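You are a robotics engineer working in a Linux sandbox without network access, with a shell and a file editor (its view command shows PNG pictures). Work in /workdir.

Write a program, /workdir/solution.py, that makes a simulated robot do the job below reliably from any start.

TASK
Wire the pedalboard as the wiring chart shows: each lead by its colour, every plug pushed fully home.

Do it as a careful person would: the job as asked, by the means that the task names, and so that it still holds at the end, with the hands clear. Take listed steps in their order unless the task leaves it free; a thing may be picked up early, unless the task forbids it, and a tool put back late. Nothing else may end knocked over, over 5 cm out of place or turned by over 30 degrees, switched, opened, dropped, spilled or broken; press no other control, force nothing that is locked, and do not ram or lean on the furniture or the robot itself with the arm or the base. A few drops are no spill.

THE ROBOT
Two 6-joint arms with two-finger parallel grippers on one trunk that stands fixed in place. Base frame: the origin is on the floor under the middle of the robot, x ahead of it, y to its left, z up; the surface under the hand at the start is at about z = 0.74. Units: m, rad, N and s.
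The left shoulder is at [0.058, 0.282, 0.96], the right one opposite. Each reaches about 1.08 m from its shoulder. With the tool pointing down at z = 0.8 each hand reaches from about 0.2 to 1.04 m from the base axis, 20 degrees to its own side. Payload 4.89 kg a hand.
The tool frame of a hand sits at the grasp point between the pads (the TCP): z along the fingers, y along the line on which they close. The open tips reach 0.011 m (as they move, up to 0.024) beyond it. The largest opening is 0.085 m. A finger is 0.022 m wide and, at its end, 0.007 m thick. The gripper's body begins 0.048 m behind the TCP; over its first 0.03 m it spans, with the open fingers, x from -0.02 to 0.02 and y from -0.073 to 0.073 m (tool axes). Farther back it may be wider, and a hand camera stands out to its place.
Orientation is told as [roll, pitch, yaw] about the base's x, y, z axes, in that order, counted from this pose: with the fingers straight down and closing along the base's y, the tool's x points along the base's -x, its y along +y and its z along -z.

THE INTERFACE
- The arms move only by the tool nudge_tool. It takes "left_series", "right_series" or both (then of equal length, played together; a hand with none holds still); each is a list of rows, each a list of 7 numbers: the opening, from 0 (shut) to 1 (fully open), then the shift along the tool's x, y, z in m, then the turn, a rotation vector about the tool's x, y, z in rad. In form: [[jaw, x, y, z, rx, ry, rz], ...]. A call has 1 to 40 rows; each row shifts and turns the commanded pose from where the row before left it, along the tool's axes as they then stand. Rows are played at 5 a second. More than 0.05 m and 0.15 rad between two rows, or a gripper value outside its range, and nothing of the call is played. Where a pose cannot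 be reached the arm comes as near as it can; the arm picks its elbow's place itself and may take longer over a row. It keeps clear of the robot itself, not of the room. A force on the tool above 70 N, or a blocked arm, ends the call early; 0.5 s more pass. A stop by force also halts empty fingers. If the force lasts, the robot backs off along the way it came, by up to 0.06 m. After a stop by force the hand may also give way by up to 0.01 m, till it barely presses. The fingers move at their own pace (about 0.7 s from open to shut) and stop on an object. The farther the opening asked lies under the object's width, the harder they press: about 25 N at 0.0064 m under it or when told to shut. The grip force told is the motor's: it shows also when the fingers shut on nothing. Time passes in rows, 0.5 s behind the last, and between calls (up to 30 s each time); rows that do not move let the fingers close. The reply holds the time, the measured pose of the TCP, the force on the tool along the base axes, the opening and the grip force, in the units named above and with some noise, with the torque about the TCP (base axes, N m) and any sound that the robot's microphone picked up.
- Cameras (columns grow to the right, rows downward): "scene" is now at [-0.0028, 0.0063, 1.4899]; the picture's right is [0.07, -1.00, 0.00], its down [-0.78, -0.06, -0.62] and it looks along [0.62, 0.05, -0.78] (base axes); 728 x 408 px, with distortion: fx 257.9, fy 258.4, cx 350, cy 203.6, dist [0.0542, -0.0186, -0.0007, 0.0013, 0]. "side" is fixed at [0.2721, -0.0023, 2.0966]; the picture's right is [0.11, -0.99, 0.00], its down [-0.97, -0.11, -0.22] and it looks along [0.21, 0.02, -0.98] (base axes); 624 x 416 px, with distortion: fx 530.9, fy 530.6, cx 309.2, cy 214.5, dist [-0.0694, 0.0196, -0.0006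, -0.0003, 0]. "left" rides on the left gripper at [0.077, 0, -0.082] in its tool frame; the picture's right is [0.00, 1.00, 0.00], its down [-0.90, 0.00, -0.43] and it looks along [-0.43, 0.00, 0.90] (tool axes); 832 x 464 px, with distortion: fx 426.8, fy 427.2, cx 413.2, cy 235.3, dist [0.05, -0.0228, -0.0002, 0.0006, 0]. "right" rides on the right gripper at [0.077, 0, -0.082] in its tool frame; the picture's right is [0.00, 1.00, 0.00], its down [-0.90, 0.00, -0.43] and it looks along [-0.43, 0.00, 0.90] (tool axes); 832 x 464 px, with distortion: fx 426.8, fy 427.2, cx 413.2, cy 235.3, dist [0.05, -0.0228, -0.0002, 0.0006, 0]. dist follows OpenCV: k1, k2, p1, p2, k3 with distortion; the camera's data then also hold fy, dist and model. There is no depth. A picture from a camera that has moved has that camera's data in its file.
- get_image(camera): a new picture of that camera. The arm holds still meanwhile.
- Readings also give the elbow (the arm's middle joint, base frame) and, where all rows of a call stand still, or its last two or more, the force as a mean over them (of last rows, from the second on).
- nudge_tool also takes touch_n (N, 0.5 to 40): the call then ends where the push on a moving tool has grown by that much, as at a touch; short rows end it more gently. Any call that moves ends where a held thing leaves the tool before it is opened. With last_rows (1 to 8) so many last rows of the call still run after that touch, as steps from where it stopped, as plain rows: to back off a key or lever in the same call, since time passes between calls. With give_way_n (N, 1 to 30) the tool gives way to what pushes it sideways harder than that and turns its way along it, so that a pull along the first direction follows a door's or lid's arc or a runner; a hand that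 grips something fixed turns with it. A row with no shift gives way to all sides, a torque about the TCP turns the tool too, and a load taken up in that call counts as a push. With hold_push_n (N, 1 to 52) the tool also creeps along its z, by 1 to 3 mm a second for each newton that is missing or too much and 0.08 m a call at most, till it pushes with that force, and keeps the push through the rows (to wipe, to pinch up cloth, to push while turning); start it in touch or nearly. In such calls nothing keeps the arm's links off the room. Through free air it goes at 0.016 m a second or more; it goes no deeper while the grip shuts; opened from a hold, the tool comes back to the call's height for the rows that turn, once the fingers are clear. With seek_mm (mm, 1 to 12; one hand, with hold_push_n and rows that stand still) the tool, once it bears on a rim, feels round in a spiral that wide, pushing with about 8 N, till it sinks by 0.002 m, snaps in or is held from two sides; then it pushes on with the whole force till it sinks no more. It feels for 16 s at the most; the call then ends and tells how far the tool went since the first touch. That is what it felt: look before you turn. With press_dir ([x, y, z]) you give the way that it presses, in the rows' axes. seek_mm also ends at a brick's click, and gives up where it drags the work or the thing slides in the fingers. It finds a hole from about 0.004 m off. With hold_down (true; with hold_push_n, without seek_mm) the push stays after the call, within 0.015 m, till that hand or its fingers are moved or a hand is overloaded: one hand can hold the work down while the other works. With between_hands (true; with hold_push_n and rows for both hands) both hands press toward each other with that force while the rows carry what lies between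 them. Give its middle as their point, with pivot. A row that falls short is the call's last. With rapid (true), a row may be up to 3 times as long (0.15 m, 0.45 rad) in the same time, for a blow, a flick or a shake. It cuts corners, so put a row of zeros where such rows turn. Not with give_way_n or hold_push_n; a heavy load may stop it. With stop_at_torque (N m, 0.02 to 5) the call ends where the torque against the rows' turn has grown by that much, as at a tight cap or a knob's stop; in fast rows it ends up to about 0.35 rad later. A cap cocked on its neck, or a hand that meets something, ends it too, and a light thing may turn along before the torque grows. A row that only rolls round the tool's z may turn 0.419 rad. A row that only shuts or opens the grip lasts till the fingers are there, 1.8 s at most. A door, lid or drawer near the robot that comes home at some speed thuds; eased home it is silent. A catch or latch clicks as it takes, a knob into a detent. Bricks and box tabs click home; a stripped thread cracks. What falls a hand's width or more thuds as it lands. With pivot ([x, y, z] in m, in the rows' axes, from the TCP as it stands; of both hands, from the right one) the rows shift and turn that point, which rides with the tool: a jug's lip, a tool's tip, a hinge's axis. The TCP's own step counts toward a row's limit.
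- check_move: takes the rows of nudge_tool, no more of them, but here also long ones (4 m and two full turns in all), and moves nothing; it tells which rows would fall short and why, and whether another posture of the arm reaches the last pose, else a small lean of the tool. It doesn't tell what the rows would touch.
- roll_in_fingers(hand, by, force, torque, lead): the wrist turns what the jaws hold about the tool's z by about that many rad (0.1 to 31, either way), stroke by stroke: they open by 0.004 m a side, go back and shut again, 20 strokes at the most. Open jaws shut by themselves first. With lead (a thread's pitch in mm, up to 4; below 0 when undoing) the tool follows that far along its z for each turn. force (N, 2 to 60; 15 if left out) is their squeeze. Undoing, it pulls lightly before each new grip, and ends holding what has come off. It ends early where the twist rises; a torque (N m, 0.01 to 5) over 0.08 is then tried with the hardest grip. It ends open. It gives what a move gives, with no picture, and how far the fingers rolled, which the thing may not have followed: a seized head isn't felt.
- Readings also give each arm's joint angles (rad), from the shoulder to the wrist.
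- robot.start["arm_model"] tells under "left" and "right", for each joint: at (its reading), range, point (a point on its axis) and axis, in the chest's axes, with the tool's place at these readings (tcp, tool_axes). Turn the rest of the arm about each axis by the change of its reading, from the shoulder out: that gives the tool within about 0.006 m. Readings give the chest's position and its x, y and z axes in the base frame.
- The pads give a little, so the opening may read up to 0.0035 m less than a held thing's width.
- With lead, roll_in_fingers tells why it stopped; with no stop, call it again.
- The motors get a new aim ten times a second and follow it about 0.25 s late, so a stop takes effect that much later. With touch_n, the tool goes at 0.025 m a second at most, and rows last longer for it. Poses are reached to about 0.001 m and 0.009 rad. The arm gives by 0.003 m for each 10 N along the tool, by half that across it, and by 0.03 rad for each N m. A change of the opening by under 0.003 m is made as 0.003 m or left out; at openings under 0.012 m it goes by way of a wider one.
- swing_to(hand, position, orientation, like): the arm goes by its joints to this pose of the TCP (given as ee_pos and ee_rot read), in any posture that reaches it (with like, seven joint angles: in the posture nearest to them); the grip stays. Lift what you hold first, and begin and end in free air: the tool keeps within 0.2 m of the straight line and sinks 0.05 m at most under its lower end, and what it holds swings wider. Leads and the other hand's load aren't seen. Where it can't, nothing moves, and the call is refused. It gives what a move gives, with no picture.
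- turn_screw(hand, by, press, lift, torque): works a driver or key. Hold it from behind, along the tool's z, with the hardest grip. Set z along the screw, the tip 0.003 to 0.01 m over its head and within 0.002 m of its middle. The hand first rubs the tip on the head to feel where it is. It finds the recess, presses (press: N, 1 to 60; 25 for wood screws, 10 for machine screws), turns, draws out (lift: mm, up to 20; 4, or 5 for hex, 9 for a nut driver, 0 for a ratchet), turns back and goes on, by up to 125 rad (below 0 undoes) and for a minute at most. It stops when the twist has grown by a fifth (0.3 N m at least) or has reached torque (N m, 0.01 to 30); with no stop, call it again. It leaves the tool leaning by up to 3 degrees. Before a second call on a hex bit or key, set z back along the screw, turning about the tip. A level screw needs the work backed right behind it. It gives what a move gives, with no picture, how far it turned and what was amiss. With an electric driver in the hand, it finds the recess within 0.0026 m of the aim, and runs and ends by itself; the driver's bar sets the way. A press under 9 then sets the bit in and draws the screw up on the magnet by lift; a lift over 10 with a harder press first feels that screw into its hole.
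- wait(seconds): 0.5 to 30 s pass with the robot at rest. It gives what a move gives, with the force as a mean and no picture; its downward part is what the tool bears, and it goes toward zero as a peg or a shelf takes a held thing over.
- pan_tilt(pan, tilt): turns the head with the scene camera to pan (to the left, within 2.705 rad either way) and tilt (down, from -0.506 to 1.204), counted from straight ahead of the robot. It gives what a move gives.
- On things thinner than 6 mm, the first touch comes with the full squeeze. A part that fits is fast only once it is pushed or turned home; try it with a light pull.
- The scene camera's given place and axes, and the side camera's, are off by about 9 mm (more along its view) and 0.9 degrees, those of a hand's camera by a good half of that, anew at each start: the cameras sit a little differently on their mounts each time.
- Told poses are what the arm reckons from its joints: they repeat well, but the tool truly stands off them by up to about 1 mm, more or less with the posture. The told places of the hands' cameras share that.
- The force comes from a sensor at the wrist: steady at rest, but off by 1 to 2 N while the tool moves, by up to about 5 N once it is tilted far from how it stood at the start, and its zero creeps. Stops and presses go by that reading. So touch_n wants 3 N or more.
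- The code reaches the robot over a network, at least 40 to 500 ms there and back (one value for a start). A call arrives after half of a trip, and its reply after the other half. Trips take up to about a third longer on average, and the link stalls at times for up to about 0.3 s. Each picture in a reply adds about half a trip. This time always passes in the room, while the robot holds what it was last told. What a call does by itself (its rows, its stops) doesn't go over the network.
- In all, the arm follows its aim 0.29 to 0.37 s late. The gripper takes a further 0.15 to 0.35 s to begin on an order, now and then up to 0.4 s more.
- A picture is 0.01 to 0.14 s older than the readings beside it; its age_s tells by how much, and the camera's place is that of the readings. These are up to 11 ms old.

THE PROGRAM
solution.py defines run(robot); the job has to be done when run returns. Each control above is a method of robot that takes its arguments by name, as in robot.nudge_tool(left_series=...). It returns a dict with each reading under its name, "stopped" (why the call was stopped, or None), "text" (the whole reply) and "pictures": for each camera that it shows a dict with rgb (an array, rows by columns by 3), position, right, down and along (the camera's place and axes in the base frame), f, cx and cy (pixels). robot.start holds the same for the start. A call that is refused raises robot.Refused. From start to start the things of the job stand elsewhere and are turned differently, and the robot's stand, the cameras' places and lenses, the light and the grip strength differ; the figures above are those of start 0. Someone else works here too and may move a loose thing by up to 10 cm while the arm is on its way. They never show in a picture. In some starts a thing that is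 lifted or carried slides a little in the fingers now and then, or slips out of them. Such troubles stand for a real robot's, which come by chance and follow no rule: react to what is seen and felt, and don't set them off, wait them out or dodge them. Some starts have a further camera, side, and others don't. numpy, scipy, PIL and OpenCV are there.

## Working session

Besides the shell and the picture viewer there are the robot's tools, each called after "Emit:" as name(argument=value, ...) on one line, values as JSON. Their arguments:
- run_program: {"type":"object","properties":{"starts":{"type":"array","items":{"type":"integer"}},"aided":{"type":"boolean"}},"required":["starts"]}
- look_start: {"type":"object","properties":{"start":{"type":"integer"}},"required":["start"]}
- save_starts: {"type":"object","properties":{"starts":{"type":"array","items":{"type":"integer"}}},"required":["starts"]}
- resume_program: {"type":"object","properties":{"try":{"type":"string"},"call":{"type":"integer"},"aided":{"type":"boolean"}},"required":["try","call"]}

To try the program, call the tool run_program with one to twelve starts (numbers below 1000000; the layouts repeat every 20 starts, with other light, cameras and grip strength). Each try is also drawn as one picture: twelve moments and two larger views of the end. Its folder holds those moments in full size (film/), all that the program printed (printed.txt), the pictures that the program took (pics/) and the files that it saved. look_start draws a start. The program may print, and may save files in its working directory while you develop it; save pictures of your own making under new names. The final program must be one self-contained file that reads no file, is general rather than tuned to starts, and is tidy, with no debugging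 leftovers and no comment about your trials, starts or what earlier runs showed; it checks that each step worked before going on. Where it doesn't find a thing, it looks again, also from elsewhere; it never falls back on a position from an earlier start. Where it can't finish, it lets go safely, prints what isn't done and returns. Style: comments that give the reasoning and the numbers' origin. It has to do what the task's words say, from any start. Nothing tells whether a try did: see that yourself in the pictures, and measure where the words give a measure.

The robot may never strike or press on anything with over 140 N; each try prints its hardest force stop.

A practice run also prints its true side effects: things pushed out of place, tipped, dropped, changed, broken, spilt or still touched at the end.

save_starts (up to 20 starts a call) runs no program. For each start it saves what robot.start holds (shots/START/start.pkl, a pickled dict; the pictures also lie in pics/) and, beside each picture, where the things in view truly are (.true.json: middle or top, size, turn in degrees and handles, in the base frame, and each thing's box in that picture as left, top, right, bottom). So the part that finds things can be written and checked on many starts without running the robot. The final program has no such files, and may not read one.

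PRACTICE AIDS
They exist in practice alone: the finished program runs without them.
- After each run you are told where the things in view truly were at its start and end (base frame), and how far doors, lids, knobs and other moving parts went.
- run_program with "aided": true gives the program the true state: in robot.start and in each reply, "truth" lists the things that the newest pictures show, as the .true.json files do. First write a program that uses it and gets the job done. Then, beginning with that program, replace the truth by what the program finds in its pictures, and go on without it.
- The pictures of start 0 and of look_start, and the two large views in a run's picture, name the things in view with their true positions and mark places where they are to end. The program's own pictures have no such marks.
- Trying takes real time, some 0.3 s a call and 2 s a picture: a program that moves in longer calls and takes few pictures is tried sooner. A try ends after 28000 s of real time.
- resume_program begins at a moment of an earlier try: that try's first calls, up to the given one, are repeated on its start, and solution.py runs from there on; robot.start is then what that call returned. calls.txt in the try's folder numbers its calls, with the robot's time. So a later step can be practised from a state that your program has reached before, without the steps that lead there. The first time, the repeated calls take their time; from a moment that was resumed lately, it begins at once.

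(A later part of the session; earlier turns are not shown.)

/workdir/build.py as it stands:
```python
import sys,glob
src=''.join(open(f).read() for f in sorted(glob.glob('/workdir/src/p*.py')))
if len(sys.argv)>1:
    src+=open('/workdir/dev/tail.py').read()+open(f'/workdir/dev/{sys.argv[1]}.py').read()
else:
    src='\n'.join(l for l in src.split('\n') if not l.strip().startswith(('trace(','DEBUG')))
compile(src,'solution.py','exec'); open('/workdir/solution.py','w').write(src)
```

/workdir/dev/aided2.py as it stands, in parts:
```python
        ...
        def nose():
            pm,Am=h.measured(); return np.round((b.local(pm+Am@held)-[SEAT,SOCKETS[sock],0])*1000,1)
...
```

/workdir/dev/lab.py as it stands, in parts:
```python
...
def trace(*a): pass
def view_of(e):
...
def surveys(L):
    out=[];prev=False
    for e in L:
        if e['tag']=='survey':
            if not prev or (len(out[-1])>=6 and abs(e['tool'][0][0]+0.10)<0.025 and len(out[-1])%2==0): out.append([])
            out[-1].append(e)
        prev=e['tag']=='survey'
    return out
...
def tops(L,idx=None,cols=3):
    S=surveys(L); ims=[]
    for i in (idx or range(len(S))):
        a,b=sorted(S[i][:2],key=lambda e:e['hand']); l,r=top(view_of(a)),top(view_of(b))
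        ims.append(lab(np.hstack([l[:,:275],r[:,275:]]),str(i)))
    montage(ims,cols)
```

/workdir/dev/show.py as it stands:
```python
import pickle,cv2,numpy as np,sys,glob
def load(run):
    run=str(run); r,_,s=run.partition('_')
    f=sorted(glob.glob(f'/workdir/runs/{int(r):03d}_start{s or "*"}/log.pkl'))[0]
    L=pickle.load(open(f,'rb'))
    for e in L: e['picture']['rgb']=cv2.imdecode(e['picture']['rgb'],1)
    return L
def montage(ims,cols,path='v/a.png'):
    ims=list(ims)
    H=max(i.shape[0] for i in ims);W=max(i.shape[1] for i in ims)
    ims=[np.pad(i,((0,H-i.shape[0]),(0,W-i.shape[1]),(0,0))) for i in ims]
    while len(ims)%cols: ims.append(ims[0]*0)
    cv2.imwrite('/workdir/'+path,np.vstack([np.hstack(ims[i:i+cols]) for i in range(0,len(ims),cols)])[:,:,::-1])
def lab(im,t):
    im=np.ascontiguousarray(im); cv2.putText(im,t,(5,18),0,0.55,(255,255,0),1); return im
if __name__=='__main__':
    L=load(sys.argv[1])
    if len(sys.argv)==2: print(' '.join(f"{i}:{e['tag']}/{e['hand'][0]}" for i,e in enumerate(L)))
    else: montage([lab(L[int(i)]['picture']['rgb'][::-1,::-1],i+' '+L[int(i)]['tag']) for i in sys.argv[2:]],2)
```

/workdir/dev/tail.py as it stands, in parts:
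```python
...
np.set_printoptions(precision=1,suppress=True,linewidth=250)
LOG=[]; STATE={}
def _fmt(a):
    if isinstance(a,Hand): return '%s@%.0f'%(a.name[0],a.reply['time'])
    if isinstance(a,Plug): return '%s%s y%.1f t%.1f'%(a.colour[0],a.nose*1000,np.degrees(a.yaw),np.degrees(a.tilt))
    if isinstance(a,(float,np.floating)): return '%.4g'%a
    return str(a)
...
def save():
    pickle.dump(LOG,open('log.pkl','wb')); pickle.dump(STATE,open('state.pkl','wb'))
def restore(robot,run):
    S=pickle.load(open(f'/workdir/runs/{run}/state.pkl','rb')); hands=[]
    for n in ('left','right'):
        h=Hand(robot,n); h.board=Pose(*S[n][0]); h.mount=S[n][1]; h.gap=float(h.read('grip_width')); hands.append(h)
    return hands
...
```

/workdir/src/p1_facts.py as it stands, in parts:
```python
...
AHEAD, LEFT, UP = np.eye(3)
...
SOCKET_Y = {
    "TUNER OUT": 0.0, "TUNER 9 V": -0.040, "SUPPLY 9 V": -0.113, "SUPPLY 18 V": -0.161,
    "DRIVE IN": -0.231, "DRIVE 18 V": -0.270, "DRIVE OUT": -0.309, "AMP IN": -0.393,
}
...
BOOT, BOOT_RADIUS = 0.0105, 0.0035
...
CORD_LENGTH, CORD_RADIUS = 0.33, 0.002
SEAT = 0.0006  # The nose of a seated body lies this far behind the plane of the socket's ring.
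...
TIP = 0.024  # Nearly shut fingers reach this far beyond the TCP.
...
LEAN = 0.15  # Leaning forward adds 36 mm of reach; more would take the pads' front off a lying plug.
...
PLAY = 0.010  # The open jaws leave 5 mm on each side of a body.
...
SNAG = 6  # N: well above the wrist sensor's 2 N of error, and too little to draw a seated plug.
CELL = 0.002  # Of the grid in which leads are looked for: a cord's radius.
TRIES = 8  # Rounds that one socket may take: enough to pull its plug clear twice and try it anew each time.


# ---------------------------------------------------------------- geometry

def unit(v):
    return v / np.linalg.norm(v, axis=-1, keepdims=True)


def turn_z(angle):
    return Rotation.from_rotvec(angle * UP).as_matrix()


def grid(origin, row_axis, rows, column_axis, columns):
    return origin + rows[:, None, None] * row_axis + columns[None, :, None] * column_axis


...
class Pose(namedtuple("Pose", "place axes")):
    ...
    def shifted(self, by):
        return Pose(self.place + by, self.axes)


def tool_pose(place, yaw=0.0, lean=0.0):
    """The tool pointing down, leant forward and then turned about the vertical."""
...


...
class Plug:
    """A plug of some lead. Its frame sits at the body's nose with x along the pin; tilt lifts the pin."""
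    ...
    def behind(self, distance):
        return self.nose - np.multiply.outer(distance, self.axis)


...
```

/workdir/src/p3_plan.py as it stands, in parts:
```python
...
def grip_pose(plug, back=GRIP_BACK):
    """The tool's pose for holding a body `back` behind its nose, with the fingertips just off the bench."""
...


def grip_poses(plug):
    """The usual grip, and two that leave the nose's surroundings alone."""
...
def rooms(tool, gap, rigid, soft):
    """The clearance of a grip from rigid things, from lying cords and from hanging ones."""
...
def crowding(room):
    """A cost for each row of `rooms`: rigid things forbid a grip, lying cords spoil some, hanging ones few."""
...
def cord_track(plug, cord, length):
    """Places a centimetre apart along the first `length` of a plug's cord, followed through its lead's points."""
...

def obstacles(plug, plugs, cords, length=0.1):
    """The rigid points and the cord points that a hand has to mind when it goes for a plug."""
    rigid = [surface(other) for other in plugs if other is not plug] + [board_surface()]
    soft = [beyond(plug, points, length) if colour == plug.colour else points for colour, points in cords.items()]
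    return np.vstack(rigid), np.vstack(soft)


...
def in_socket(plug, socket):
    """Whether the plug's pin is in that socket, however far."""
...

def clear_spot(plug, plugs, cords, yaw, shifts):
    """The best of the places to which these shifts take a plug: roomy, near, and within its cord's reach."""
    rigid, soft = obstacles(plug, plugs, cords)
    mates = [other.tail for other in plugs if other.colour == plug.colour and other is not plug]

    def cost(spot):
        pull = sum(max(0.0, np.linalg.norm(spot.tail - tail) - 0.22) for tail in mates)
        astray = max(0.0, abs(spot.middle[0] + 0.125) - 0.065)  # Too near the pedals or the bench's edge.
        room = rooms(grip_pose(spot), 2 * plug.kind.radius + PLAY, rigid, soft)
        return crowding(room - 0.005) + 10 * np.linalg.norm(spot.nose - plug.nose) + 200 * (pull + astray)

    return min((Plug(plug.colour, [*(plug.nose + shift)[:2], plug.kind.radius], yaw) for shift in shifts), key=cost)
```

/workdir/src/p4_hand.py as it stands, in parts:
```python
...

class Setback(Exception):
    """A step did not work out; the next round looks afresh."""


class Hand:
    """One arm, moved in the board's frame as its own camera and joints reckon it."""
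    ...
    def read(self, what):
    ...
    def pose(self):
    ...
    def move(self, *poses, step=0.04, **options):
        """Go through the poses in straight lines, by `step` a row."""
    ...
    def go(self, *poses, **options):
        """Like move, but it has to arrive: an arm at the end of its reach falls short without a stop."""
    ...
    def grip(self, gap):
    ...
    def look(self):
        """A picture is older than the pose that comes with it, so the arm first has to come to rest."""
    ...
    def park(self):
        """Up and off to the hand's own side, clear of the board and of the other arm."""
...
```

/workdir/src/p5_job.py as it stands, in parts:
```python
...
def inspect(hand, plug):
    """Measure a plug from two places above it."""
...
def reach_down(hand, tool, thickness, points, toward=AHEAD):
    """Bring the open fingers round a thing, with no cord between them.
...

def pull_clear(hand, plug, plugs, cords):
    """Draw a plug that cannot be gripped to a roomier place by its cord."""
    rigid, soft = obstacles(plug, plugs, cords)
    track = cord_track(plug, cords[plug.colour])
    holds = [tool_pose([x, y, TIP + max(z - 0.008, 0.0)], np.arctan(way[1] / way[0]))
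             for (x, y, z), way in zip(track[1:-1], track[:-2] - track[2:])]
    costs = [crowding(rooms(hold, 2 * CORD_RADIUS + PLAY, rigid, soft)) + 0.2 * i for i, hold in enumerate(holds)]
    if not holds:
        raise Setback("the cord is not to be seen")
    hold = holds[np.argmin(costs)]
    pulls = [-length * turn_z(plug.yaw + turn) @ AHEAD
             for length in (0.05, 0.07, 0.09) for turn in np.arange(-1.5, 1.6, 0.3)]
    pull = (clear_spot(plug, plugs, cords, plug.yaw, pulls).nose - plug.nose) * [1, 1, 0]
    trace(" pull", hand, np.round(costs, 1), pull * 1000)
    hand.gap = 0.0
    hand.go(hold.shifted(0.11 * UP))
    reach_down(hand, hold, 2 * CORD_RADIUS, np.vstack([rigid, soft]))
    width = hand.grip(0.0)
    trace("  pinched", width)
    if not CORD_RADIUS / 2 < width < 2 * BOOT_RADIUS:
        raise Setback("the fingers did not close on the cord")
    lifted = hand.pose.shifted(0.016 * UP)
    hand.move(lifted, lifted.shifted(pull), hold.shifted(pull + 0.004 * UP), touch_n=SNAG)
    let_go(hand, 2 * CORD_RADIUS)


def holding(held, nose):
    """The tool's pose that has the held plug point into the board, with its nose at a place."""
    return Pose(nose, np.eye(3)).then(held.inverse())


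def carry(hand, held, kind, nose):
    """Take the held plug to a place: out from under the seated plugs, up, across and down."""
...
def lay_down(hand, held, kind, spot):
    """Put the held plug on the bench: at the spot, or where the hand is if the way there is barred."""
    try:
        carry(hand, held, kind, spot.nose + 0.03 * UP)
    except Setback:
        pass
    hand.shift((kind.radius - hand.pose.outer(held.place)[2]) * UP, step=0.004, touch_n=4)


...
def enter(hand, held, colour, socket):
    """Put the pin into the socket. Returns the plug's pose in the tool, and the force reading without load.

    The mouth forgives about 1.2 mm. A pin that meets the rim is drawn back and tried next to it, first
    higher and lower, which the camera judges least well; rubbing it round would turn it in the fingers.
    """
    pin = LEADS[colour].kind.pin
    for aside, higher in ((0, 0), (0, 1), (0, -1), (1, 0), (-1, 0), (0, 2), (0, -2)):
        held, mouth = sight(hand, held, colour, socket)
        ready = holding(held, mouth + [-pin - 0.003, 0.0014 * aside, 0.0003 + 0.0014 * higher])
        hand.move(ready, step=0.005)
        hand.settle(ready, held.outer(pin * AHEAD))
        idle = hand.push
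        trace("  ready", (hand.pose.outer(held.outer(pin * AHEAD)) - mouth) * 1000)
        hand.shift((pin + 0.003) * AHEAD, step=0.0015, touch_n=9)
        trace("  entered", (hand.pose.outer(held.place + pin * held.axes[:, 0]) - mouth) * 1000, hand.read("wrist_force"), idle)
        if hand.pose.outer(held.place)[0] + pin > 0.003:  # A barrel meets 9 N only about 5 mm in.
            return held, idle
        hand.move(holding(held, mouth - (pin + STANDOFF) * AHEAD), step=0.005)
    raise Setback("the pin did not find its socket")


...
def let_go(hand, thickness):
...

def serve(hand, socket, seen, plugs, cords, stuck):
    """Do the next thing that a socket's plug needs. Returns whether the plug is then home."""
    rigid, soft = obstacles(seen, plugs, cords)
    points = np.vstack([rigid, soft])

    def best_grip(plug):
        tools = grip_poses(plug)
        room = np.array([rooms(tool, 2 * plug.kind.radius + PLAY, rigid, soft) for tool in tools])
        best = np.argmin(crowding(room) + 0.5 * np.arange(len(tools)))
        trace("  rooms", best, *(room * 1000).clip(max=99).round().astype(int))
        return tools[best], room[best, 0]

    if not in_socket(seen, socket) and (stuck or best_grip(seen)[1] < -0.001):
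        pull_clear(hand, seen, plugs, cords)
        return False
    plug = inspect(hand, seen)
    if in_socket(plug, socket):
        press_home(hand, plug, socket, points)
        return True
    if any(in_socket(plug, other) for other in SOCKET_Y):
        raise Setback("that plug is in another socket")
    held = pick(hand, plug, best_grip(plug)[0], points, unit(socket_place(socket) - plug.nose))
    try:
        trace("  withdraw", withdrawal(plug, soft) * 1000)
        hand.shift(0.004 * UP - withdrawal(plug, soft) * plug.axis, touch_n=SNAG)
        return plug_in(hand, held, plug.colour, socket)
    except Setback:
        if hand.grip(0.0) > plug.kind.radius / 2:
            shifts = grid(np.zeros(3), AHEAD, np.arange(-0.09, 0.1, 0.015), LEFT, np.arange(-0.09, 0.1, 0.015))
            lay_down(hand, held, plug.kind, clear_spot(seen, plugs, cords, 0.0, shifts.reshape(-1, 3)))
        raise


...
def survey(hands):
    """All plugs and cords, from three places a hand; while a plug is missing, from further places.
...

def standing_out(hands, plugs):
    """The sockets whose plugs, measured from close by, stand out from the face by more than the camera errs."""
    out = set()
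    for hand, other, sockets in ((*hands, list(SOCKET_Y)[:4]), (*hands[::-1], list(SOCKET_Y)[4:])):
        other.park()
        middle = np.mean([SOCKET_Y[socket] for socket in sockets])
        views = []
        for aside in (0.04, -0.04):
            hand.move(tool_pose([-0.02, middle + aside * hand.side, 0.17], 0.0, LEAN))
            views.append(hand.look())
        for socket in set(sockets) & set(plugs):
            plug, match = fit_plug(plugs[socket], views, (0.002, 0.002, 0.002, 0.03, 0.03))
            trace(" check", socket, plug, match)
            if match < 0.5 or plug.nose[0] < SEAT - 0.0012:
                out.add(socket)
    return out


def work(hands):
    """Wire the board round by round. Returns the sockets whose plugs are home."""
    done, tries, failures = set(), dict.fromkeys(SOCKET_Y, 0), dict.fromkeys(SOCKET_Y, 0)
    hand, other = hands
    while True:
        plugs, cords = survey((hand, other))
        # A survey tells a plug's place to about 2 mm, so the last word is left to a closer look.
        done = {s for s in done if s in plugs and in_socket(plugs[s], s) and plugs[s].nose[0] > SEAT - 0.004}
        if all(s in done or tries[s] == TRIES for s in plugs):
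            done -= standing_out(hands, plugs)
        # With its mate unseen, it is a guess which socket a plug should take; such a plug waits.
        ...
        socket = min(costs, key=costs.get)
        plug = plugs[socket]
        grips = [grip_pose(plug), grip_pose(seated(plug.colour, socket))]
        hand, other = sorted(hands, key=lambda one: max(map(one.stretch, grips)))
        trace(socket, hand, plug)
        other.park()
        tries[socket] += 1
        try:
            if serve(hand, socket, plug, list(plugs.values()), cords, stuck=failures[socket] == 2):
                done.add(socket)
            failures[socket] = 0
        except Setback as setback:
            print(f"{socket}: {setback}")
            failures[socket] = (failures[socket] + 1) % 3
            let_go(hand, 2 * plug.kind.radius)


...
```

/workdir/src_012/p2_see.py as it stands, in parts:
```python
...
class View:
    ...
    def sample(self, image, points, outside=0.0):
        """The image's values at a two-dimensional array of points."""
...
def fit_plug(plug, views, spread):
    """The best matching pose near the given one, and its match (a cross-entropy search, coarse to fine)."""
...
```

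```bash
cd /workdir; python3 - <<'EOF'
p='src/p3_plan.py'; s=open(p).read()
old=s[s.index('def clear_spot('):]
new='''def roomiest(plug, plugs, cords, yaw, shifts):
    """The index of the shift that takes a plug to the best place: roomy, near, and within its cord's reach."""
    rigid, soft = obstacles(plug, plugs, cords)

    def cost(spot):
        pull = sum(max(0.0, np.linalg.norm(spot.tail - mate.tail) - 0.22) for mate in mates(plug, plugs))
        astray = max(0.0, abs(spot.middle[0] + 0.125) - 0.065)  # Too near the pedals or the bench's edge.
        room = rooms(grip_pose(spot), 2 * plug.kind.radius + PLAY, rigid, soft)
        return crowding(room - 0.005) + 10 * np.linalg.norm(spot.nose - plug.nose) + 200 * (pull + astray)

    return np.argmin([cost(Plug(plug.colour, [*(plug.nose + shift)[:2], plug.kind.radius], yaw)) for shift in shifts])


def plan_pull(plug, plugs, cords):
    """Where to pinch a plug's cord, as the tool's pose, and how to move that place so that the plug comes clear."""
    track = cord_track(plug, cords[plug.colour], 0.18)
    rigid, soft = obstacles(plug, plugs, cords, 0.18)
    holds = [tool_pose([x, y, TIP + max(z - 0.008, 0.0)], (np.arctan2(way[1], way[0]) + np.pi / 2) % np.pi - np.pi / 2)
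             for (x, y, z), way in zip(track[1:-1], track[:-2] - track[2:])]
    if not holds:
        raise Setback("the cord is not to be seen")
    costs = [crowding(rooms(hold, 2 * CORD_RADIUS + PLAY, rigid, soft)) + 0.2 * i for i, hold in enumerate(holds)]
    at = np.argmin(costs) + 1
    pulls = np.array([-length * turn_z(plug.yaw + turn) @ AHEAD
                      for length in np.arange(0.05, 0.16, 0.02) for turn in np.arange(-1.8, 1.9, 0.3)])
    for mate in mates(plug, plugs):  # The rest of the cord has to stay slack.
        spans = np.linalg.norm(track[at] + pulls - mate.tail, axis=1)
        pulls = pulls[spans <= max(CORD_LENGTH - 0.01 * at - 0.02, spans.min())]
    # About 6 cm of the stiff cord go along with the fingers; the rest trails behind.
    trail = (track[max(at - 6, 0)] - plug.tail) * [1, 1, 0]
    shifts = unit(trail + pulls) * np.maximum(np.linalg.norm(trail + pulls, axis=1) - np.linalg.norm(trail), 0)[:, None]
    best = roomiest(plug, plugs, cords, plug.yaw, shifts)
    trace(" pull", np.round(costs, 1), at, pulls[best] * 1000, shifts[best] * 1000)
    return holds[at - 1], pulls[best]
'''
s=s.replace(old,new)
s=s.replace('''def obstacles(plug''','''def mates(plug, plugs):
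    """The other plug of the same lead, if it is known."""
    return [other for other in plugs if other.colour == plug.colour and other is not plug]


def obstacles(plug''')
open(p,'w').write(s)
p='src/p4_hand.py'; s=open(p).read()
sb='''class Setback(Exception):
    """A step did not work out; the next round looks afresh."""


'''
s=s.replace(sb,''); open(p,'w').write(s)
p='src/p1_facts.py'; s=open(p).read()
s=s.replace('''# ---------------------------------------------------------------- geometry
''',sb+'''# ---------------------------------------------------------------- geometry
''');open(p,'w').write(s)
p='src/p5_job.py'; s=open(p).read()
old=s[s.index('def pull_clear('):s.index('def holding(')]
new='''def pull_clear(hand, plug, plugs, cords):
    """Draw a plug that cannot be gripped to a roomier place by its cord."""
    hold, pull = plan_pull(plug, plugs, cords)
    hand.gap = 0.0
    hand.go(hold.shifted(0.11 * UP))
    reach_down(hand, hold, 2 * CORD_RADIUS, np.vstack(obstacles(plug, plugs, cords, 0.18)))
    width = hand.grip(0.0)
    trace("  pinched", hand, width)
    if not CORD_RADIUS / 2 < width < 2 * BOOT_RADIUS:
        raise Setback("the fingers did not close on the cord")
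    lifted = hand.pose.shifted(0.016 * UP)
    hand.move(lifted, lifted.shifted(pull), hold.shifted(pull + 0.004 * UP), touch_n=SNAG)
    let_go(hand, 2 * CORD_RADIUS)


'''
s=s.replace(old,new)
s=s.replace('''            shifts = grid(np.zeros(3), AHEAD, np.arange(-0.09, 0.1, 0.015), LEFT, np.arange(-0.09, 0.1, 0.015))
            lay_down(hand, held, plug.kind, clear_spot(seen, plugs, cords, 0.0, shifts.reshape(-1, 3)))
''','''            span = np.arange(-0.09, 0.1, 0.015)
            shifts = grid(np.zeros(3), AHEAD, span, LEFT, span).reshape(-1, 3)
            lay_down(hand, held, plug.kind, plug.nose + shifts[roomiest(seen, plugs, cords, 0.0, shifts)])
''').replace("carry(hand, held, kind, spot.nose + 0.03 * UP)","carry(hand, held, kind, np.r_[spot[:2], kind.radius + 0.03])")
open(p,'w').write(s)
EOF
cat > dev/x3.py <<'EOF'
def run(robot):
    hands=restore(robot,'016_start32'); h=hands[1]
    try:
      for k in range(3):
        plugs,cords=survey(hands[::-1])
        p=plugs['DRIVE OUT']; hands[0].park(); trace('at',p)
        if k==2: break
        try: pull_clear(h,p,list(plugs.values()),cords)
        except Setback as e: print(e); let_go(h,0.004)
    finally: save()
EOF
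python3 build.py x3
```

```text
(no output)
```

Emit:
resume_program(try="016_start32", call=423, aided=true)

```text
start 32: the program ran to its end; ended at 828 s after 77 calls; force stops 0; side effects: none; picture: runs/017_start32/film.png
truly, at the start (base frame, m): yellow lead middle [0.607, 0.113, 0.743]; yellow plug middle [0.723, 0.153, 0.746], turned -100.0 degrees; yellow plug middle [0.702, 0.036, 0.746], turned -101.0 degrees; red lead middle [0.663, 0.054, 0.743]; red plug middle [0.784, 0.103, 0.747], turned -95.0 degrees; red plug middle [0.773, -0.017, 0.747], turned -95.0 degrees; white lead middle [0.681, -0.15, 0.744]; white plug middle [0.765, -0.06, 0.746], turned -72.0 degrees; white plug middle [0.801, -0.176, 0.746], turned -73.0 degrees; blue lead middle [0.631, -0.248, 0.743]; blue plug middle [0.762, -0.251, 0.747], turned -120.0 degrees; blue plug middle [0.705, -0.358, 0.747], turned -120.0 degrees
truly, at the end (base frame, m): yellow lead middle [0.765, 0.095, 0.761]; yellow plug middle [0.87, 0.13, 0.781], turned -90.0 degrees; yellow plug middle [0.87, 0.057, 0.781], turned -90.0 degrees; red lead middle [0.776, 0.055, 0.759]; red plug middle [0.876, 0.17, 0.781], turned -90.0 degrees; red plug middle [0.876, -0.061, 0.781], turned -90.0 degrees; white lead middle [0.772, -0.065, 0.761]; white plug middle [0.87, 0.009, 0.781], turned -90.0 degrees; white plug middle [0.869, -0.101, 0.781], turned -86.0 degrees; blue lead middle [0.727, -0.196, 0.752]; blue plug middle [0.799, -0.134, 0.747], turned -98.0 degrees; blue plug middle [0.876, -0.223, 0.781], turned -90.0 degrees
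  matches r[0.8, 0.76] y[0.8, 0.77] w[0.85, 0.84, 0.39, 0.31] b[0.88, 0.64, 0.02]
at b[ -24.7 -258.8    6.9] y-0.4 t-7.7
 pull [13.8 13.8 14.  13.3 11.8 11.9 12.1 13.2 15.2 13.4  2.9  2.3  2.4  2.6  2.8  3.   3.5] 12 [  -8.6 -109.7    0. ] [-36.5 -57.7   0. ]
  entry [-0.  0.  0.] 16.47
  pinched r@736 0.0036
  matches r[0.8, 0.77] y[0.8, 0.77] w[0.86, 0.83, 0.39, 0.33] b[0.88, 0.82, 0.02]
at b[ -64.9 -290.7    7.2] y-5.7 t-3.2
 pull [11.1 11.1 11.3 12.  14.4 14.6  2.2  1.5  1.6  1.8  2.   2.2  2.5  3.7  5.5  4.4  3.6] 8 [  9.  -69.4   0. ] [ -7.6 -50.5   0. ]
  entry [-0.  0.  0.] 16.6
  pinched r@789 0.0036
  matches r[0.81, 0.77] y[0.8, 0.77] w[0.86, 0.84, 0.38, 0.38] b[0.88, 0.83, 0.02]
at b[ -76.1 -304.8    6.8] y-8.6 t-0.2
```

```bash
cd /workdir; cat > /tmp/a.py <<'EOF'
exec(open('/workdir/dev/lab.py').read())
L=load('17_32'); tops(L)
EOF
python3 /tmp/a.py
```

```text
(no output)
```

View /workdir/v/a.png

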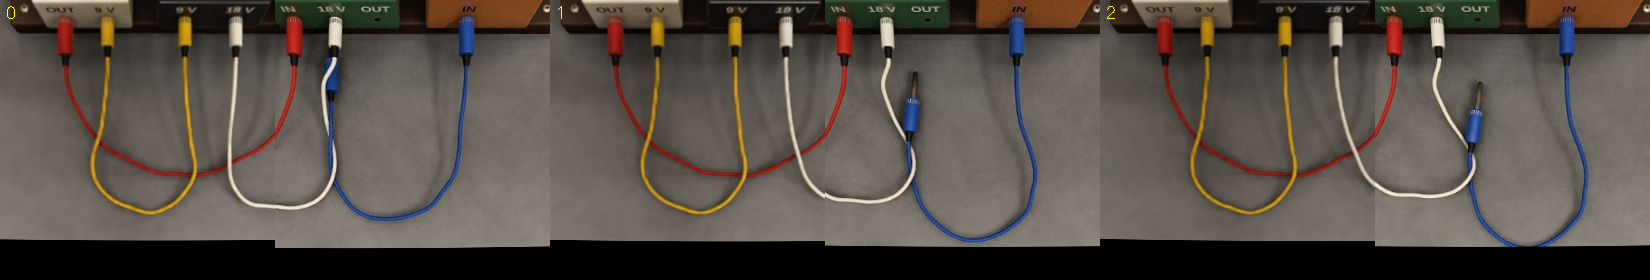

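```bash
cd /workdir; python3 - <<'EOF'
s=open('build.py').read()
s=s.replace("if len(sys.argv)>1:\n","if len(sys.argv)>1:\n    src=src.replace('failures = set(),','failures = set(PRESET),')\n"); open('build.py','w').write(s)
s=open('dev/tail.py').read()
s=s.replace("LOG=[]; STATE={}","LOG=[]; STATE={}; PRESET=[]"); open('dev/tail.py','w').write(s)
EOF
cat > dev/x3.py <<'EOF'
import io,contextlib
def run(robot):
    hands=restore(robot,'016_start32'); PRESET.extend(SOCKET_Y)
    buf=io.StringIO()
    try:
        with contextlib.redirect_stdout(buf): print(work(hands))
    finally:
        save(); open('trace.txt','w').write(buf.getvalue())
        print('\n'.join(l[:130] for l in buf.getvalue().split('\n') if not l.startswith(('  matches','  rooms','  ready','  withdraw','round'))))
EOF
python3 build.py x3
```

```text
(no output)
```

Emit:
resume_program(try="016_start32", call=423, aided=true)

```text
start 32: the program ran to its end; ended at 917 s after 135 calls; force stops 0; side effects: none; picture: runs/018_start32/film.png
truly, at the start (base frame, m): yellow lead middle [0.607, 0.113, 0.743]; yellow plug middle [0.723, 0.153, 0.746], turned -100.0 degrees; yellow plug middle [0.702, 0.036, 0.746], turned -101.0 degrees; red lead middle [0.663, 0.054, 0.743]; red plug middle [0.784, 0.103, 0.747], turned -95.0 degrees; red plug middle [0.773, -0.017, 0.747], turned -95.0 degrees; white lead middle [0.681, -0.15, 0.744]; white plug middle [0.765, -0.06, 0.746], turned -72.0 degrees; white plug middle [0.801, -0.176, 0.746], turned -73.0 degrees; blue lead middle [0.631, -0.248, 0.743]; blue plug middle [0.762, -0.251, 0.747], turned -120.0 degrees; blue plug middle [0.705, -0.358, 0.747], turned -120.0 degrees
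truly, at the end (base frame, m): yellow lead middle [0.765, 0.095, 0.761]; yellow plug middle [0.87, 0.13, 0.781], turned -90.0 degrees; yellow plug middle [0.87, 0.057, 0.781], turned -90.0 degrees; red lead middle [0.776, 0.056, 0.76]; red plug middle [0.876, 0.17, 0.781], turned -90.0 degrees; red plug middle [0.876, -0.061, 0.781], turned -90.0 degrees; white lead middle [0.773, -0.063, 0.761]; white plug middle [0.87, 0.009, 0.781], turned -90.0 degrees; white plug middle [0.869, -0.1, 0.78], turned -89.0 degrees; blue lead middle [0.762, -0.176, 0.759]; blue plug middle [0.876, -0.139, 0.781], turned -90.0 degrees; blue plug middle [0.876, -0.223, 0.781], turned -90.0 degrees; wiring chart middle [1.107, -0.045, 0.885], turned -90.0 degrees
DRIVE OUT r@718 b[ -24.7 -258.7    6.8] y-0.5 t-7.6
 inspect r@730 b[ -24.8 -257.8    6.9] y1.2 t-7.3 0.7715
  entry [ -8. -24.   0.] 5.703
DRIVE OUT: something is under the fingers
DRIVE OUT r@765 b[ -24.4 -250.8    8.8] y3.8 t-13.6
 pull [13.9 13.8 14.  14.2 14.4 14.6 14.8 15.  15.2 15.4  3.8  2.3  2.4  2.6  2.8  3.   3.5] 12 [  -0.5 -110.     0. ] [-31.8 -59.
  entry [-0.  0.  0.] 14.16
  pinched r@786 0.0036
DRIVE OUT r@818 b[ -56.2 -279.3    7.2] y1.2 t-5.1
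 inspect r@834 b[ -56.6 -279.     6.9] y1.5 t-4.9 0.9268
  entry [ 4. -8.  0.] 6.553
 pick r@845 [0.8 1.2 0.3] 0.014 22.6
 sight r@854 0.6008 [ 0.8 -0.5  0.9] [-0.7  2.5] [0. 0. 0.]
  entered [ 9.8 -0.4  0.3] [ 0.4 -1.4  0.6] 0.000903
  shoved [ -17.2 -308.5   60. ] [-19.8  -4.8   3.4] True 0.2234
 check SUPPLY 9 V y[   0.5 -112.9   41.7] y-0.4 t-1.3 0.8957
 check TUNER OUT r[ 0.4 -0.1 41.6] y1.0 t-1.6 0.8936
 check TUNER 9 V y[  0.4 -40.   41.6] y0.3 t-1.4 0.8955
 check SUPPLY 18 V w[   0.4 -160.8   41.6] y-0.4 t-1.5 0.8204
 check DRIVE IN r[   0.8 -230.8   40.8] y-0.2 t-0.1 0.9227
 check DRIVE OUT b[   0.7 -309.1   40.7] y-0.0 t0.7 0.932
 check AMP IN b[   0.7 -393.3   41.4] y-0.2 t0.7 0.9368
 check DRIVE 18 V w[  -0.3 -270.2   40.4] y-0.2 t2.5 0.9145
{'SUPPLY 9 V', 'DRIVE IN', 'DRIVE 18 V', 'TUNER OUT', 'SUPPLY 18 V', 'DRIVE OUT', 'TUNER 9 V', 'AMP IN'}
```

```bash
cd /workdir; cat > /tmp/a.py <<'EOF'
import re,glob,numpy as np
np.set_printoptions(precision=2,suppress=True,linewidth=200)
num=lambda l:[float(x) for x in re.findall(r'-?\d+\.?\d*(?:e-?\d+)?',l)]
R=[];names=[]
for f in sorted(glob.glob('/workdir/runs/01[2368]_*/trace.txt')):
    C=[l for l in open(f) if l.startswith(' check')]
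    if len(C)!=8 or '016_start32' in f: continue
    for g in (C[:4],C[4:]):
        A=np.array([num(l.split('[')[1]) for l in g])
        for l,a in zip(g,A): R.append([a[0],a[0]-np.median(A[:,0]),a[0]-np.sort(A[:,0])[-2],a[2]-41.2,a[2]-np.median(A[:,2]),a[4],' V' in l]); names.append(f[14:25]+l[6:-1])
R=np.array(R); print(R.mean(0),R.std(0))
for k in (0,1):
    S=R[R[:,6]==k]; print(k,S.mean(0),S.std(0))
for i in np.argsort(R[:,1])[:10]: print(R[i],names[i])
print()
for i in np.argsort(R[:,0])[:8]: print(R[i],names[i])
print(np.sort(R[:,0]+0.7*R[:,3])[:10], (R[:,0]+0.7*R[:,3]).std())
EOF
python3 /tmp/a.py
```

```text
[ 0.57 -0.   -0.05  0.22  0.01 -0.34  0.5 ] [0.33 0.15 0.15 0.46 0.22 0.84 0.5 ]
0 [ 0.57  0.02 -0.02  0.31  0.05 -0.07  0.  ] [0.3  0.15 0.15 0.42 0.23 0.62 0.  ]
1 [ 0.56 -0.03 -0.07  0.14 -0.04 -0.62  1.  ] [0.35 0.14 0.14 0.48 0.19 0.93 0.  ]
[-0.3  -1.   -1.   -0.8  -0.35  2.5   1.  ] 018_start32 DRIVE 18 V w[  -0.3 -270.2   40.4] y-0.2 t2.5 0.9145
[ 0.1 -0.8 -0.9 -0.3  0.  -0.   0. ] 013_start15 DRIVE OUT b[   0.1 -308.7   40.9] y-0.2 t-0.0 0.9218
[ 0.2  -0.35 -0.5   0.4   0.2  -0.7   0.  ] 012_start7/ TUNER OUT r[ 0.2 -0.2 41.6] y0.4 t-0.7 0.897
[ 0.3  -0.35 -0.4  -0.3  -0.2   1.6   1.  ] 016_start38 SUPPLY 18 V w[   0.3 -161.3   40.9] y-0.7 t1.6 0.8374
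[ 0.   -0.3  -0.4   0.9   0.15 -2.2   1.  ] 016_start8/ DRIVE 18 V w[   0.  -270.1   42.1] y-0.1 t-2.2 0.8954
[ 0.1  -0.25 -0.3   0.   -0.05 -1.1   1.  ] 013_start10 DRIVE 18 V w[   0.1 -269.7   41.2] y-0.1 t-1.1 0.8907
[ 0.9  -0.25 -0.3   0.3   0.35  0.3   0.  ] 013_start14 DRIVE OUT b[   0.9 -308.4   41.5] y-0.1 t0.3 0.9245
[ 0.4  -0.25 -0.3   0.4   0.   -1.6   1.  ] 012_start6/ DRIVE 18 V w[   0.4 -270.1   41.6] y0.1 t-1.6 0.9055
[ 0.7 -0.2 -0.2 -0.2  0.   1.1  1. ] 013_start16 SUPPLY 18 V w[   0.7 -161.3   41. ] y-0.5 t1.1 0.8423
[ 0.2 -0.2 -0.2  0.8  0.3 -1.5  1. ] 013_start18 SUPPLY 18 V w[   0.2 -161.    42. ] y-0.3 t-1.5 0.8393

[-0.3  -1.   -1.   -0.8  -0.35  2.5   1.  ] 018_start32 DRIVE 18 V w[  -0.3 -270.2   40.4] y-0.2 t2.5 0.9145
[-0.1  -0.15 -0.2   1.2   0.3  -1.7   1.  ] 012_start3/ SUPPLY 9 V y[  -0.1 -112.9   42.4] y0.1 t-1.7 0.8827
[ 0.   -0.2  -0.3   1.    0.45 -1.1   0.  ] 013_start17 DRIVE IN r[   0.  -231.2   42.2] y0.3 t-1.1 0.9015
[ 0.   -0.05 -0.1   0.8  -0.1  -1.2   0.  ] 012_start3/ TUNER OUT r[ 0.  -0.3 42. ] y1.2 t-1.2 0.8947
[-0.   -0.1  -0.2   1.1   0.35 -0.7   0.  ] 016_start54 DRIVE IN r[  -0.  -231.2   42.3] y0.1 t-0.7 0.9242
[-0.   -0.1  -0.2   0.6  -0.15 -1.7   1.  ] 016_start54 DRIVE 18 V w[  -0.  -270.1   41.8] y0.1 t-1.7 0.9089
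[ 0.   -0.3  -0.4   0.9   0.15 -2.2   1.  ] 016_start8/ DRIVE 18 V w[   0.  -270.1   42.1] y-0.1 t-2.2 0.8954
[ 0.1  -0.05 -0.1   1.2   0.15 -1.    0.  ] 012_start2/ DRIVE IN r[   0.1 -231.4   42.4] y0.3 t-1.0 0.8882
[-0.86 -0.11  0.09  0.1   0.15  0.19  0.23  0.24  0.27  0.31] 0.25713682064286514
```

```bash
cd /workdir; python3 - <<'EOF'
p='src/p5_job.py'; s=open(p).read()
old=s[s.index('def standing_out(hands, plugs):'):s.index('def work(hands):')]
new='''def standing_out(hands, plugs):
    """The sockets whose plugs, measured from close by, stand out from the face by more than 0.6 mm.

    Plugs in the same two pictures share an error of up to 0.7 mm and otherwise agree to 0.2 mm.
    """
    out = set()
    for hand, other, sockets in ((*hands, list(SOCKET_Y)[:4]), (*hands[::-1], list(SOCKET_Y)[4:])):
        other.park()
        middle = np.mean([SOCKET_Y[socket] for socket in sockets])
        views = []
        for aside in (0.04, -0.04):
            hand.move(tool_pose([-0.02, middle + aside * hand.side, 0.17], 0.0, LEAN))
            views.append(hand.look())
        fits = {s: fit_plug(plugs[s], views, (0.002, 0.002, 0.002, 0.03, 0.03)) for s in sockets if s in plugs}
        trace("\\n".join(f" check {s} {_fmt(p)} {m:.3f}" for s, (p, m) in fits.items()))
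        level = max(np.median([plug.nose[0] for plug, _ in fits.values()] or SEAT), SEAT - 0.0007)
        out |= {socket for socket, (plug, match) in fits.items() if match < 0.5 or plug.nose[0] < level - 0.0006}
    return out


'''
s=s.replace(old,new); open(p,'w').write(s)
EOF
cat > /tmp/a.py <<'EOF'
exec(open('/workdir/dev/lab.py').read())
L=load('16_32'); S=surveys(L); ims=[]
for i in (0,3,4,6):
    e=[e for e in S[i] if e['hand']=='right'][1]; v=view_of(e)
    ims.append(lab(v.sample(v.rgb,grid(0.005*UP,AHEAD,np.arange(0.0,-0.33,-0.0006),LEFT,np.arange(-0.2,-0.46,-0.0006))),str(i)))
montage(ims,4)
EOF
python3 /tmp/a.py
```

```text
(no output)
```

View /workdir/v/a.png

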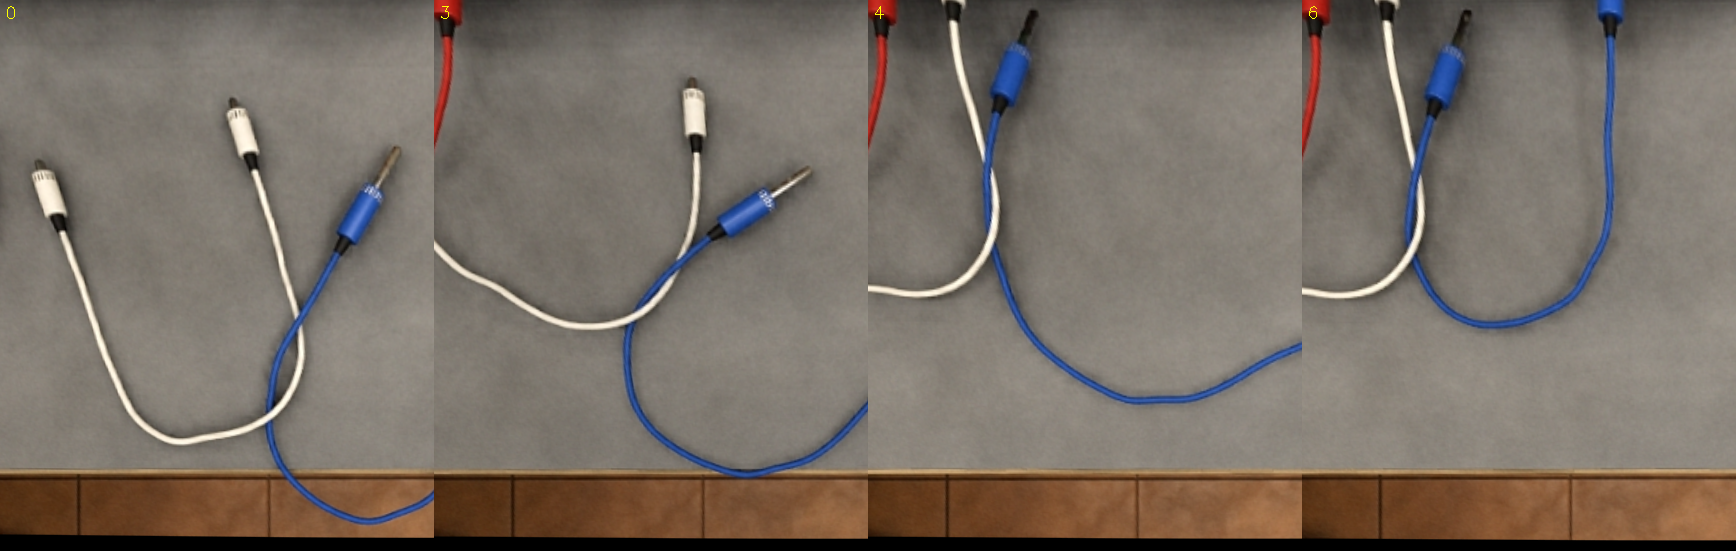

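```bash
cd /workdir; cat > /tmp/a.py <<'EOF'
import re,glob,numpy as np
num=lambda l:[float(x) for x in re.findall(r'-?\d+\.?\d*(?:e-?\d+)?',l)]
R=[]
for f in sorted(glob.glob('/workdir/runs/01[1-9]_*/trace.txt')):
    T=open(f).read().split('\n')
    for i,l in enumerate(T):
        if l.startswith(' inspect') and T[i+1].startswith('  rooms'):
            n=num(T[i+1]); b=int(n[0]); r=n[1+3*b:4+3*b]
            out='ok'
            for m in T[i+2:]:
                if m.startswith('  matches'): break
                if ': ' in m: out=m.split(': ')[1][:30]
            p=num(l.split('[')[1]) 
            c=np.exp(-np.maximum(np.array(r),-4)/4)@[10,4,1]
            R.append((c,r,b,out,f[14:25],l.split()[1],p[4]))
R.sort(key=lambda r:-r[0])
print(len(R))
for r in R[:28]: print('%.1f'%r[0],*r[1:])
print('...')
for r in R[28:]:
    if r[3]!='ok': print('%.1f'%r[0],*r[1:])
EOF
python3 /tmp/a.py
```

```text
291
23.6 [0.0, -5.0, -11.0] 2 something is under the fingers 016_start32 r@779 -10.2
21.4 [1.0, -10.0, -11.0] 2 something is under the fingers 016_start32 r@925 -7.5
19.7 [2.0, -10.0, -10.0] 2 something is under the fingers 018_start32 r@730 -7.3
15.8 [6.0, -9.0, -10.0] 2 something is under the fingers 016_start32 r@679 -9.4
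14.9 [4.0, -3.0, -11.0] 2 something is under the fingers 016_start32 r@549 -10.9
14.2 [11.0, -6.0, -4.0] 0 ok 013_start12 l@450 -4.7
13.7 [17.0, -8.0, -9.0] 0 ok 018_start32 r@834 -4.9
13.7 [18.0, -8.0, -10.0] 0 ok 016_start0/ l@684 -6.5
13.7 [20.0, -10.0, -11.0] 0 the fingers did not close on t 016_start0/ l@630 -7.1
13.6 [24.0, -5.0, -10.0] 0 ok 012_start6/ r@462 -0.4
13.6 [27.0, -8.0, -10.0] 0 ok 012_start2/ r@391 -2.0
13.6 [36.0, -8.0, -9.0] 0 ok 011_start8/ l@587 0.7
13.6 [42.0, -10.0, -11.0] 0 ok 013_start12 l@508 -2.2
13.6 [64.0, -11.0, -11.0] 0 ok 016_start32 l@599 -4.2
13.6 [65.0, -7.0, -11.0] 0 ok 016_start8/ r@696 6.6
13.6 [80.0, -11.0, -11.0] 0 something is under the fingers 012_start6/ l@527 -0.0
13.6 [85.0, -11.0, -11.0] 0 something is under the fingers 012_start6/ l@307 0.1
13.6 [85.0, -11.0, -11.0] 0 something is under the fingers 016_start26 l@486 0.5
12.5 [89.0, -4.0, -2.0] 2 ok 016_start26 l@830 -0.6
10.6 [3.0, 1.0, -7.0] 2 ok 011_start4/ r@451 0.1
8.8 [2.0, 2.0, 5.0] 0 ok 012_start2/ l@262 -0.3
7.9 [62.0, -1.0, -11.0] 0 ok 012_start6/ l@604 0.3
7.6 [44.0, -2.0, 0.0] 0 ok 016_start15 l@514 -5.1
6.1 [79.0, -1.0, 0.0] 2 ok 012_start1/ l@450 -0.4
6.1 [2.0, 31.0, 16.0] 2 ok 011_start18 l@489 0.4
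5.8 [31.0, 1.0, -11.0] 0 ok 012_start9/ r@475 -0.9
5.8 [39.0, 1.0, -11.0] 1 ok 011_start4/ r@512 -1.1
5.6 [49.0, 0.0, -2.0] 2 ok 013_start19 r@502 -1.2
...
4.2 [48.0, 4.0, -9.0] 0 the left hand was held back 011_start18 l@395 -0.7
3.2 [16.0, 6.0, -3.0] 0 the pin did not find its socke 011_start8/ r@478 -1.9
2.7 [99.0, 58.0, -6.0] 0 the fingers did not close on t 012_start10 l@260 -1.1
1.6 [99.0, 56.0, -2.0] 0 the fingers did not close on t 012_start10 l@585 -1.0
1.3 [99.0, 50.0, -1.0] 0 the fingers did not close on t 012_start10 l@388 -0.2
1.0 [99.0, 56.0, 0.0] 0 the fingers did not close on t 012_start10 l@191 -0.8
1.0 [99.0, 56.0, 0.0] 0 the fingers did not close on t 012_start10 l@454 -1.0
0.4 [13.0, 21.0, 35.0] 2 something is under the fingers 011_start18 r@453 0.1
0.3 [14.0, 20.0, 31.0] 2 something is under the fingers 011_start18 r@357 0.8
0.3 [19.0, 12.0, 56.0] 1 something is under the fingers 011_start18 r@652 0.6
0.2 [19.0, 13.0, 54.0] 1 the fingers did not close on t 011_start18 r@687 -0.1
0.0 [67.0, 24.0, 17.0] 0 the fingers did not close on t 012_start10 l@715 -0.8
0.0 [32.0, 47.0, 16.0] 0 the pin did not find its socke 011_start8/ r@656 0.4
0.0 [50.0, 63.0, 34.0] 0 the pin did not find its socke 011_start8/ r@934 -0.2
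0.0 [80.0, 40.0, 44.0] 0 something is under the fingers 013_start14 r@68 3.3
0.0 [52.0, 64.0, 35.0] 0 the pin did not find its socke 011_start8/ r@819 0.8
0.0 [99.0, 56.0, 48.0] 0 the fingers did not close on t 012_start10 l@649 -0.7
```

```bash
cd /workdir; python3 - <<'EOF'
p='src/p5_job.py'; s=open(p).read()
old=s[s.index('def serve('):s.index('    plug = inspect(hand, seen)')]
new='''def serve(hand, socket, seen, plugs, cords, vary):
    """Do the next thing that a socket's plug needs. Returns whether the plug is then home.

    A crowded plug is pulled clear first and any other is gripped; with `vary` it is the other way round.
    """
    rigid, soft = obstacles(seen, plugs, cords)
    points = np.vstack([rigid, soft])

    def best_grip(plug):
        tools = grip_poses(plug)
        room = np.array([rooms(tool, 2 * plug.kind.radius + PLAY, rigid, soft) for tool in tools])
        best = np.argmin(crowding(room) + 0.5 * np.arange(len(tools)))
        trace("  rooms", best, *(room * 1000).clip(max=99).round().astype(int))
        return tools[best], room[best]

    _, room = best_grip(seen)
    crowded = crowding(room) > 14.5  # Cords alone cost 13.6 at most, so this means a plug close by as well.
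    if not in_socket(seen, socket) and (room[0] < -0.001 or crowded != vary):
        pull_clear(hand, seen, plugs, cords)
        return False
'''
s=s.replace(old,new)
s=s.replace("done, tries, failures = set(), dict.fromkeys(SOCKET_Y, 0), dict.fromkeys(SOCKET_Y, 0)","done, tries = set(), dict.fromkeys(SOCKET_Y, 0)")
s=s.replace("stuck=failures[socket] == 2","vary=tries[socket] % 3 == 0")
s=s.replace("            failures[socket] = 0\n","").replace("            failures[socket] = (failures[socket] + 1) % 3\n","")
open(p,'w').write(s)
p='src/p1_facts.py'; s=open(p).read()
s=s.replace("TRIES = 8  # Rounds that one socket may take: enough to pull its plug clear twice and try it anew each time.","TRIES = 11  # Rounds that one socket may take: two grips at first, and two after each of three pulls.")
open(p,'w').write(s)
s=open('build.py').read()
s=s.replace("src.replace('failures = set(),','failures = set(PRESET),')","src.replace('tries = set(),','tries = set(PRESET),')"); open('build.py','w').write(s)
EOF
cat > /tmp/a.py <<'EOF'
import re,glob,numpy as np
num=lambda l:[float(x) for x in re.findall(r'-?\d+\.?\d*(?:e-?\d+)?',l)]
for f in sorted(glob.glob('/workdir/runs/01[2-9]_*/trace.txt')):
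    if '012_start10' in f: continue
    for blk in open(f).read().split('  matches'):
        T=blk.split('\n'); E=[l for l in T if l.startswith('  entered')]
        if len(E)>1:
            print(f[14:25],[l for l in T if l.startswith(' inspect')][0][9:52],[l for l in T if l.startswith(' pick')][0].split('[')[1][:14],' || '.join(str(num(r)[1:3])+'>'+str(num(e)[:3]) for r,e in zip([l for l in T if l.startswith('  ready')],E)))
EOF
python3 /tmp/a.py; grep -B7 -A1 "did not close" runs/016_start0/trace.txt | cut -c1-140;  grep -B6 -A1 "under the" runs/016_start26/trace.txt | cut -c1-140
```

```text
012_start3/ l@147 y[-130.7 -135.2    6.3] y32.8 t0.4 0.  0.2 -0.2  1.5 [-0.9, -0.5]>[0.8, -0.2, -0.2] || [0.5, 1.8]>[5.5, -0.3, 0.6]
012_start9/ l@295 y[-161.5 -107.4    7.3] y22.2 t-3.1 0 -0.  -0.3 -1.1 [-0.8, -0.3]>[2.6, 0.1, 0.8] || [-0.5, 0.9]>[4.5, -0.3, 0.9]
013_start14 l@277 w[ -64.1 -103.5    6.8] y18.7 t-1.1 0  0.5  0.1 -1.  [0.2, -0.3]>[0.5, -0.5, 0.2] || [0.1, 2.0]>[5.4, 0.0, 0.7]
013_start17 l@195 w[-105.8 -137.3    6.9] y11.0 t-0.3 0 -0.6  0.7 -1.  [0.0, -0.0]>[1.0, 0.2, 0.4] || [-0.2, 1.4]>[5.3, 0.0, 0.4]
016_start23 r@299 w[-122.1 -359.3    6.9] y-13.5 t-1.5   0.2 -0.2 -1.4 [-0.2, 0.5]>[0.1, 0.2, -0.0] || [-0.6, 2.1]>[5.0, 0.1, 0.4]
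016_start26 l@206 y[-46.8 151.1   6.2] y43.5 t0.2 0.887  0.6 -0.1  1.2 [-0.7, -0.4]>[2.0, 0.0, -0.4] || [0.6, 1.7]>[5.8, -0.2, -0.1]
016_start26 r@723 b[ -18.  -559.2    7.6] y-36.5 t-0.2  -0.9  0.1 -1.2 [0.2, -0.2]>[1.7, -0.2, -0.5] || [0.3, 1.1]>[19.3, 0.4, 0.8]
016_start32 l@599 y[-104.6 -158.7    6.9] y-17.5 t-4.2   0.3 -0.4  0.1 [-0.5, 0.2]>[0.5, 0.0, 0.8] || [-0.1, 2.0]>[4.7, 0.2, 1.1]
016_start54 r@302 w[ -52.9 -230.5    6.7] y6.4 t-0.8 0. -0.1  1.  -0.9 [0.5, 0.7]>[0.8, 0.2, -0.1] || [0.2, 1.8]>[5.2, 0.0, 0.4]
016_start8/ r@410 w[ -48.7 -356.     6.2] y-38.2 t-1.2   0.8 -0.2 -1.1 [0.2, 1.1]>[1.7, 0.2, 0.2] || [-0.5, 2.5]>[5.2, -0.1, 0.9]
round 8 7 [(14.3, 'SUPPLY 18 V')]
SUPPLY 18 V l@618 w[ -61.7 -133.8    7. ] y-4.8 t-8.8
  rooms 0 [ 19 -10 -11] [ 24 -11 -11] [ 29  -8 -11]
 inspect l@630 w[ -61.5 -133.5    5.8] y-5.0 t-7.1 0.6861
  rooms 0 [ 20 -10 -11] [ 25 -11 -11] [ 29  -9 -11]
  entry [ 16. -12.   0.] 6.241
 pick l@642 [ 0.2 -0.2 -1. ] 0 20.0
SUPPLY 18 V: the fingers did not close on the body alone
  matches r[0.8, 0.77] y[0.78, 0.77] w[0.82, 0.68, 0.4, 0.25] b[0.89, 0.82]
round 8 4 [(16.4, 'TUNER OUT'), (16.6, 'DRIVE OUT'), (22.9, 'DRIVE 18 V')]
TUNER OUT l@468 r[-151.5 -193.5    7.9] y22.5 t0.4
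  rooms 0 [ 85 -11 -11] [ 94 -11 -11] [ 99 -11 -11]
 inspect l@486 r[-151.2 -193.8    7.2] y22.7 t0.5 0.7608
  rooms 0 [ 85 -11 -11] [ 93 -11 -11] [ 99 -11 -11]
  entry [ 12. -12.   0.] 5.057
TUNER OUT: something is under the fingers
  matches r[0.76, 0.75, 0.01] y[0.75, 0.73] w[0.8, 0.71, 0.01] b[0.78, 0.78, 0.1, 0.02]
```

```bash
cd /workdir; sed -i 's/0.0003 + 0.0014 \* higher/0.0005 + 0.0014 * higher/' src/p5_job.py; python3 build.py full
```

```text
(no output)
```

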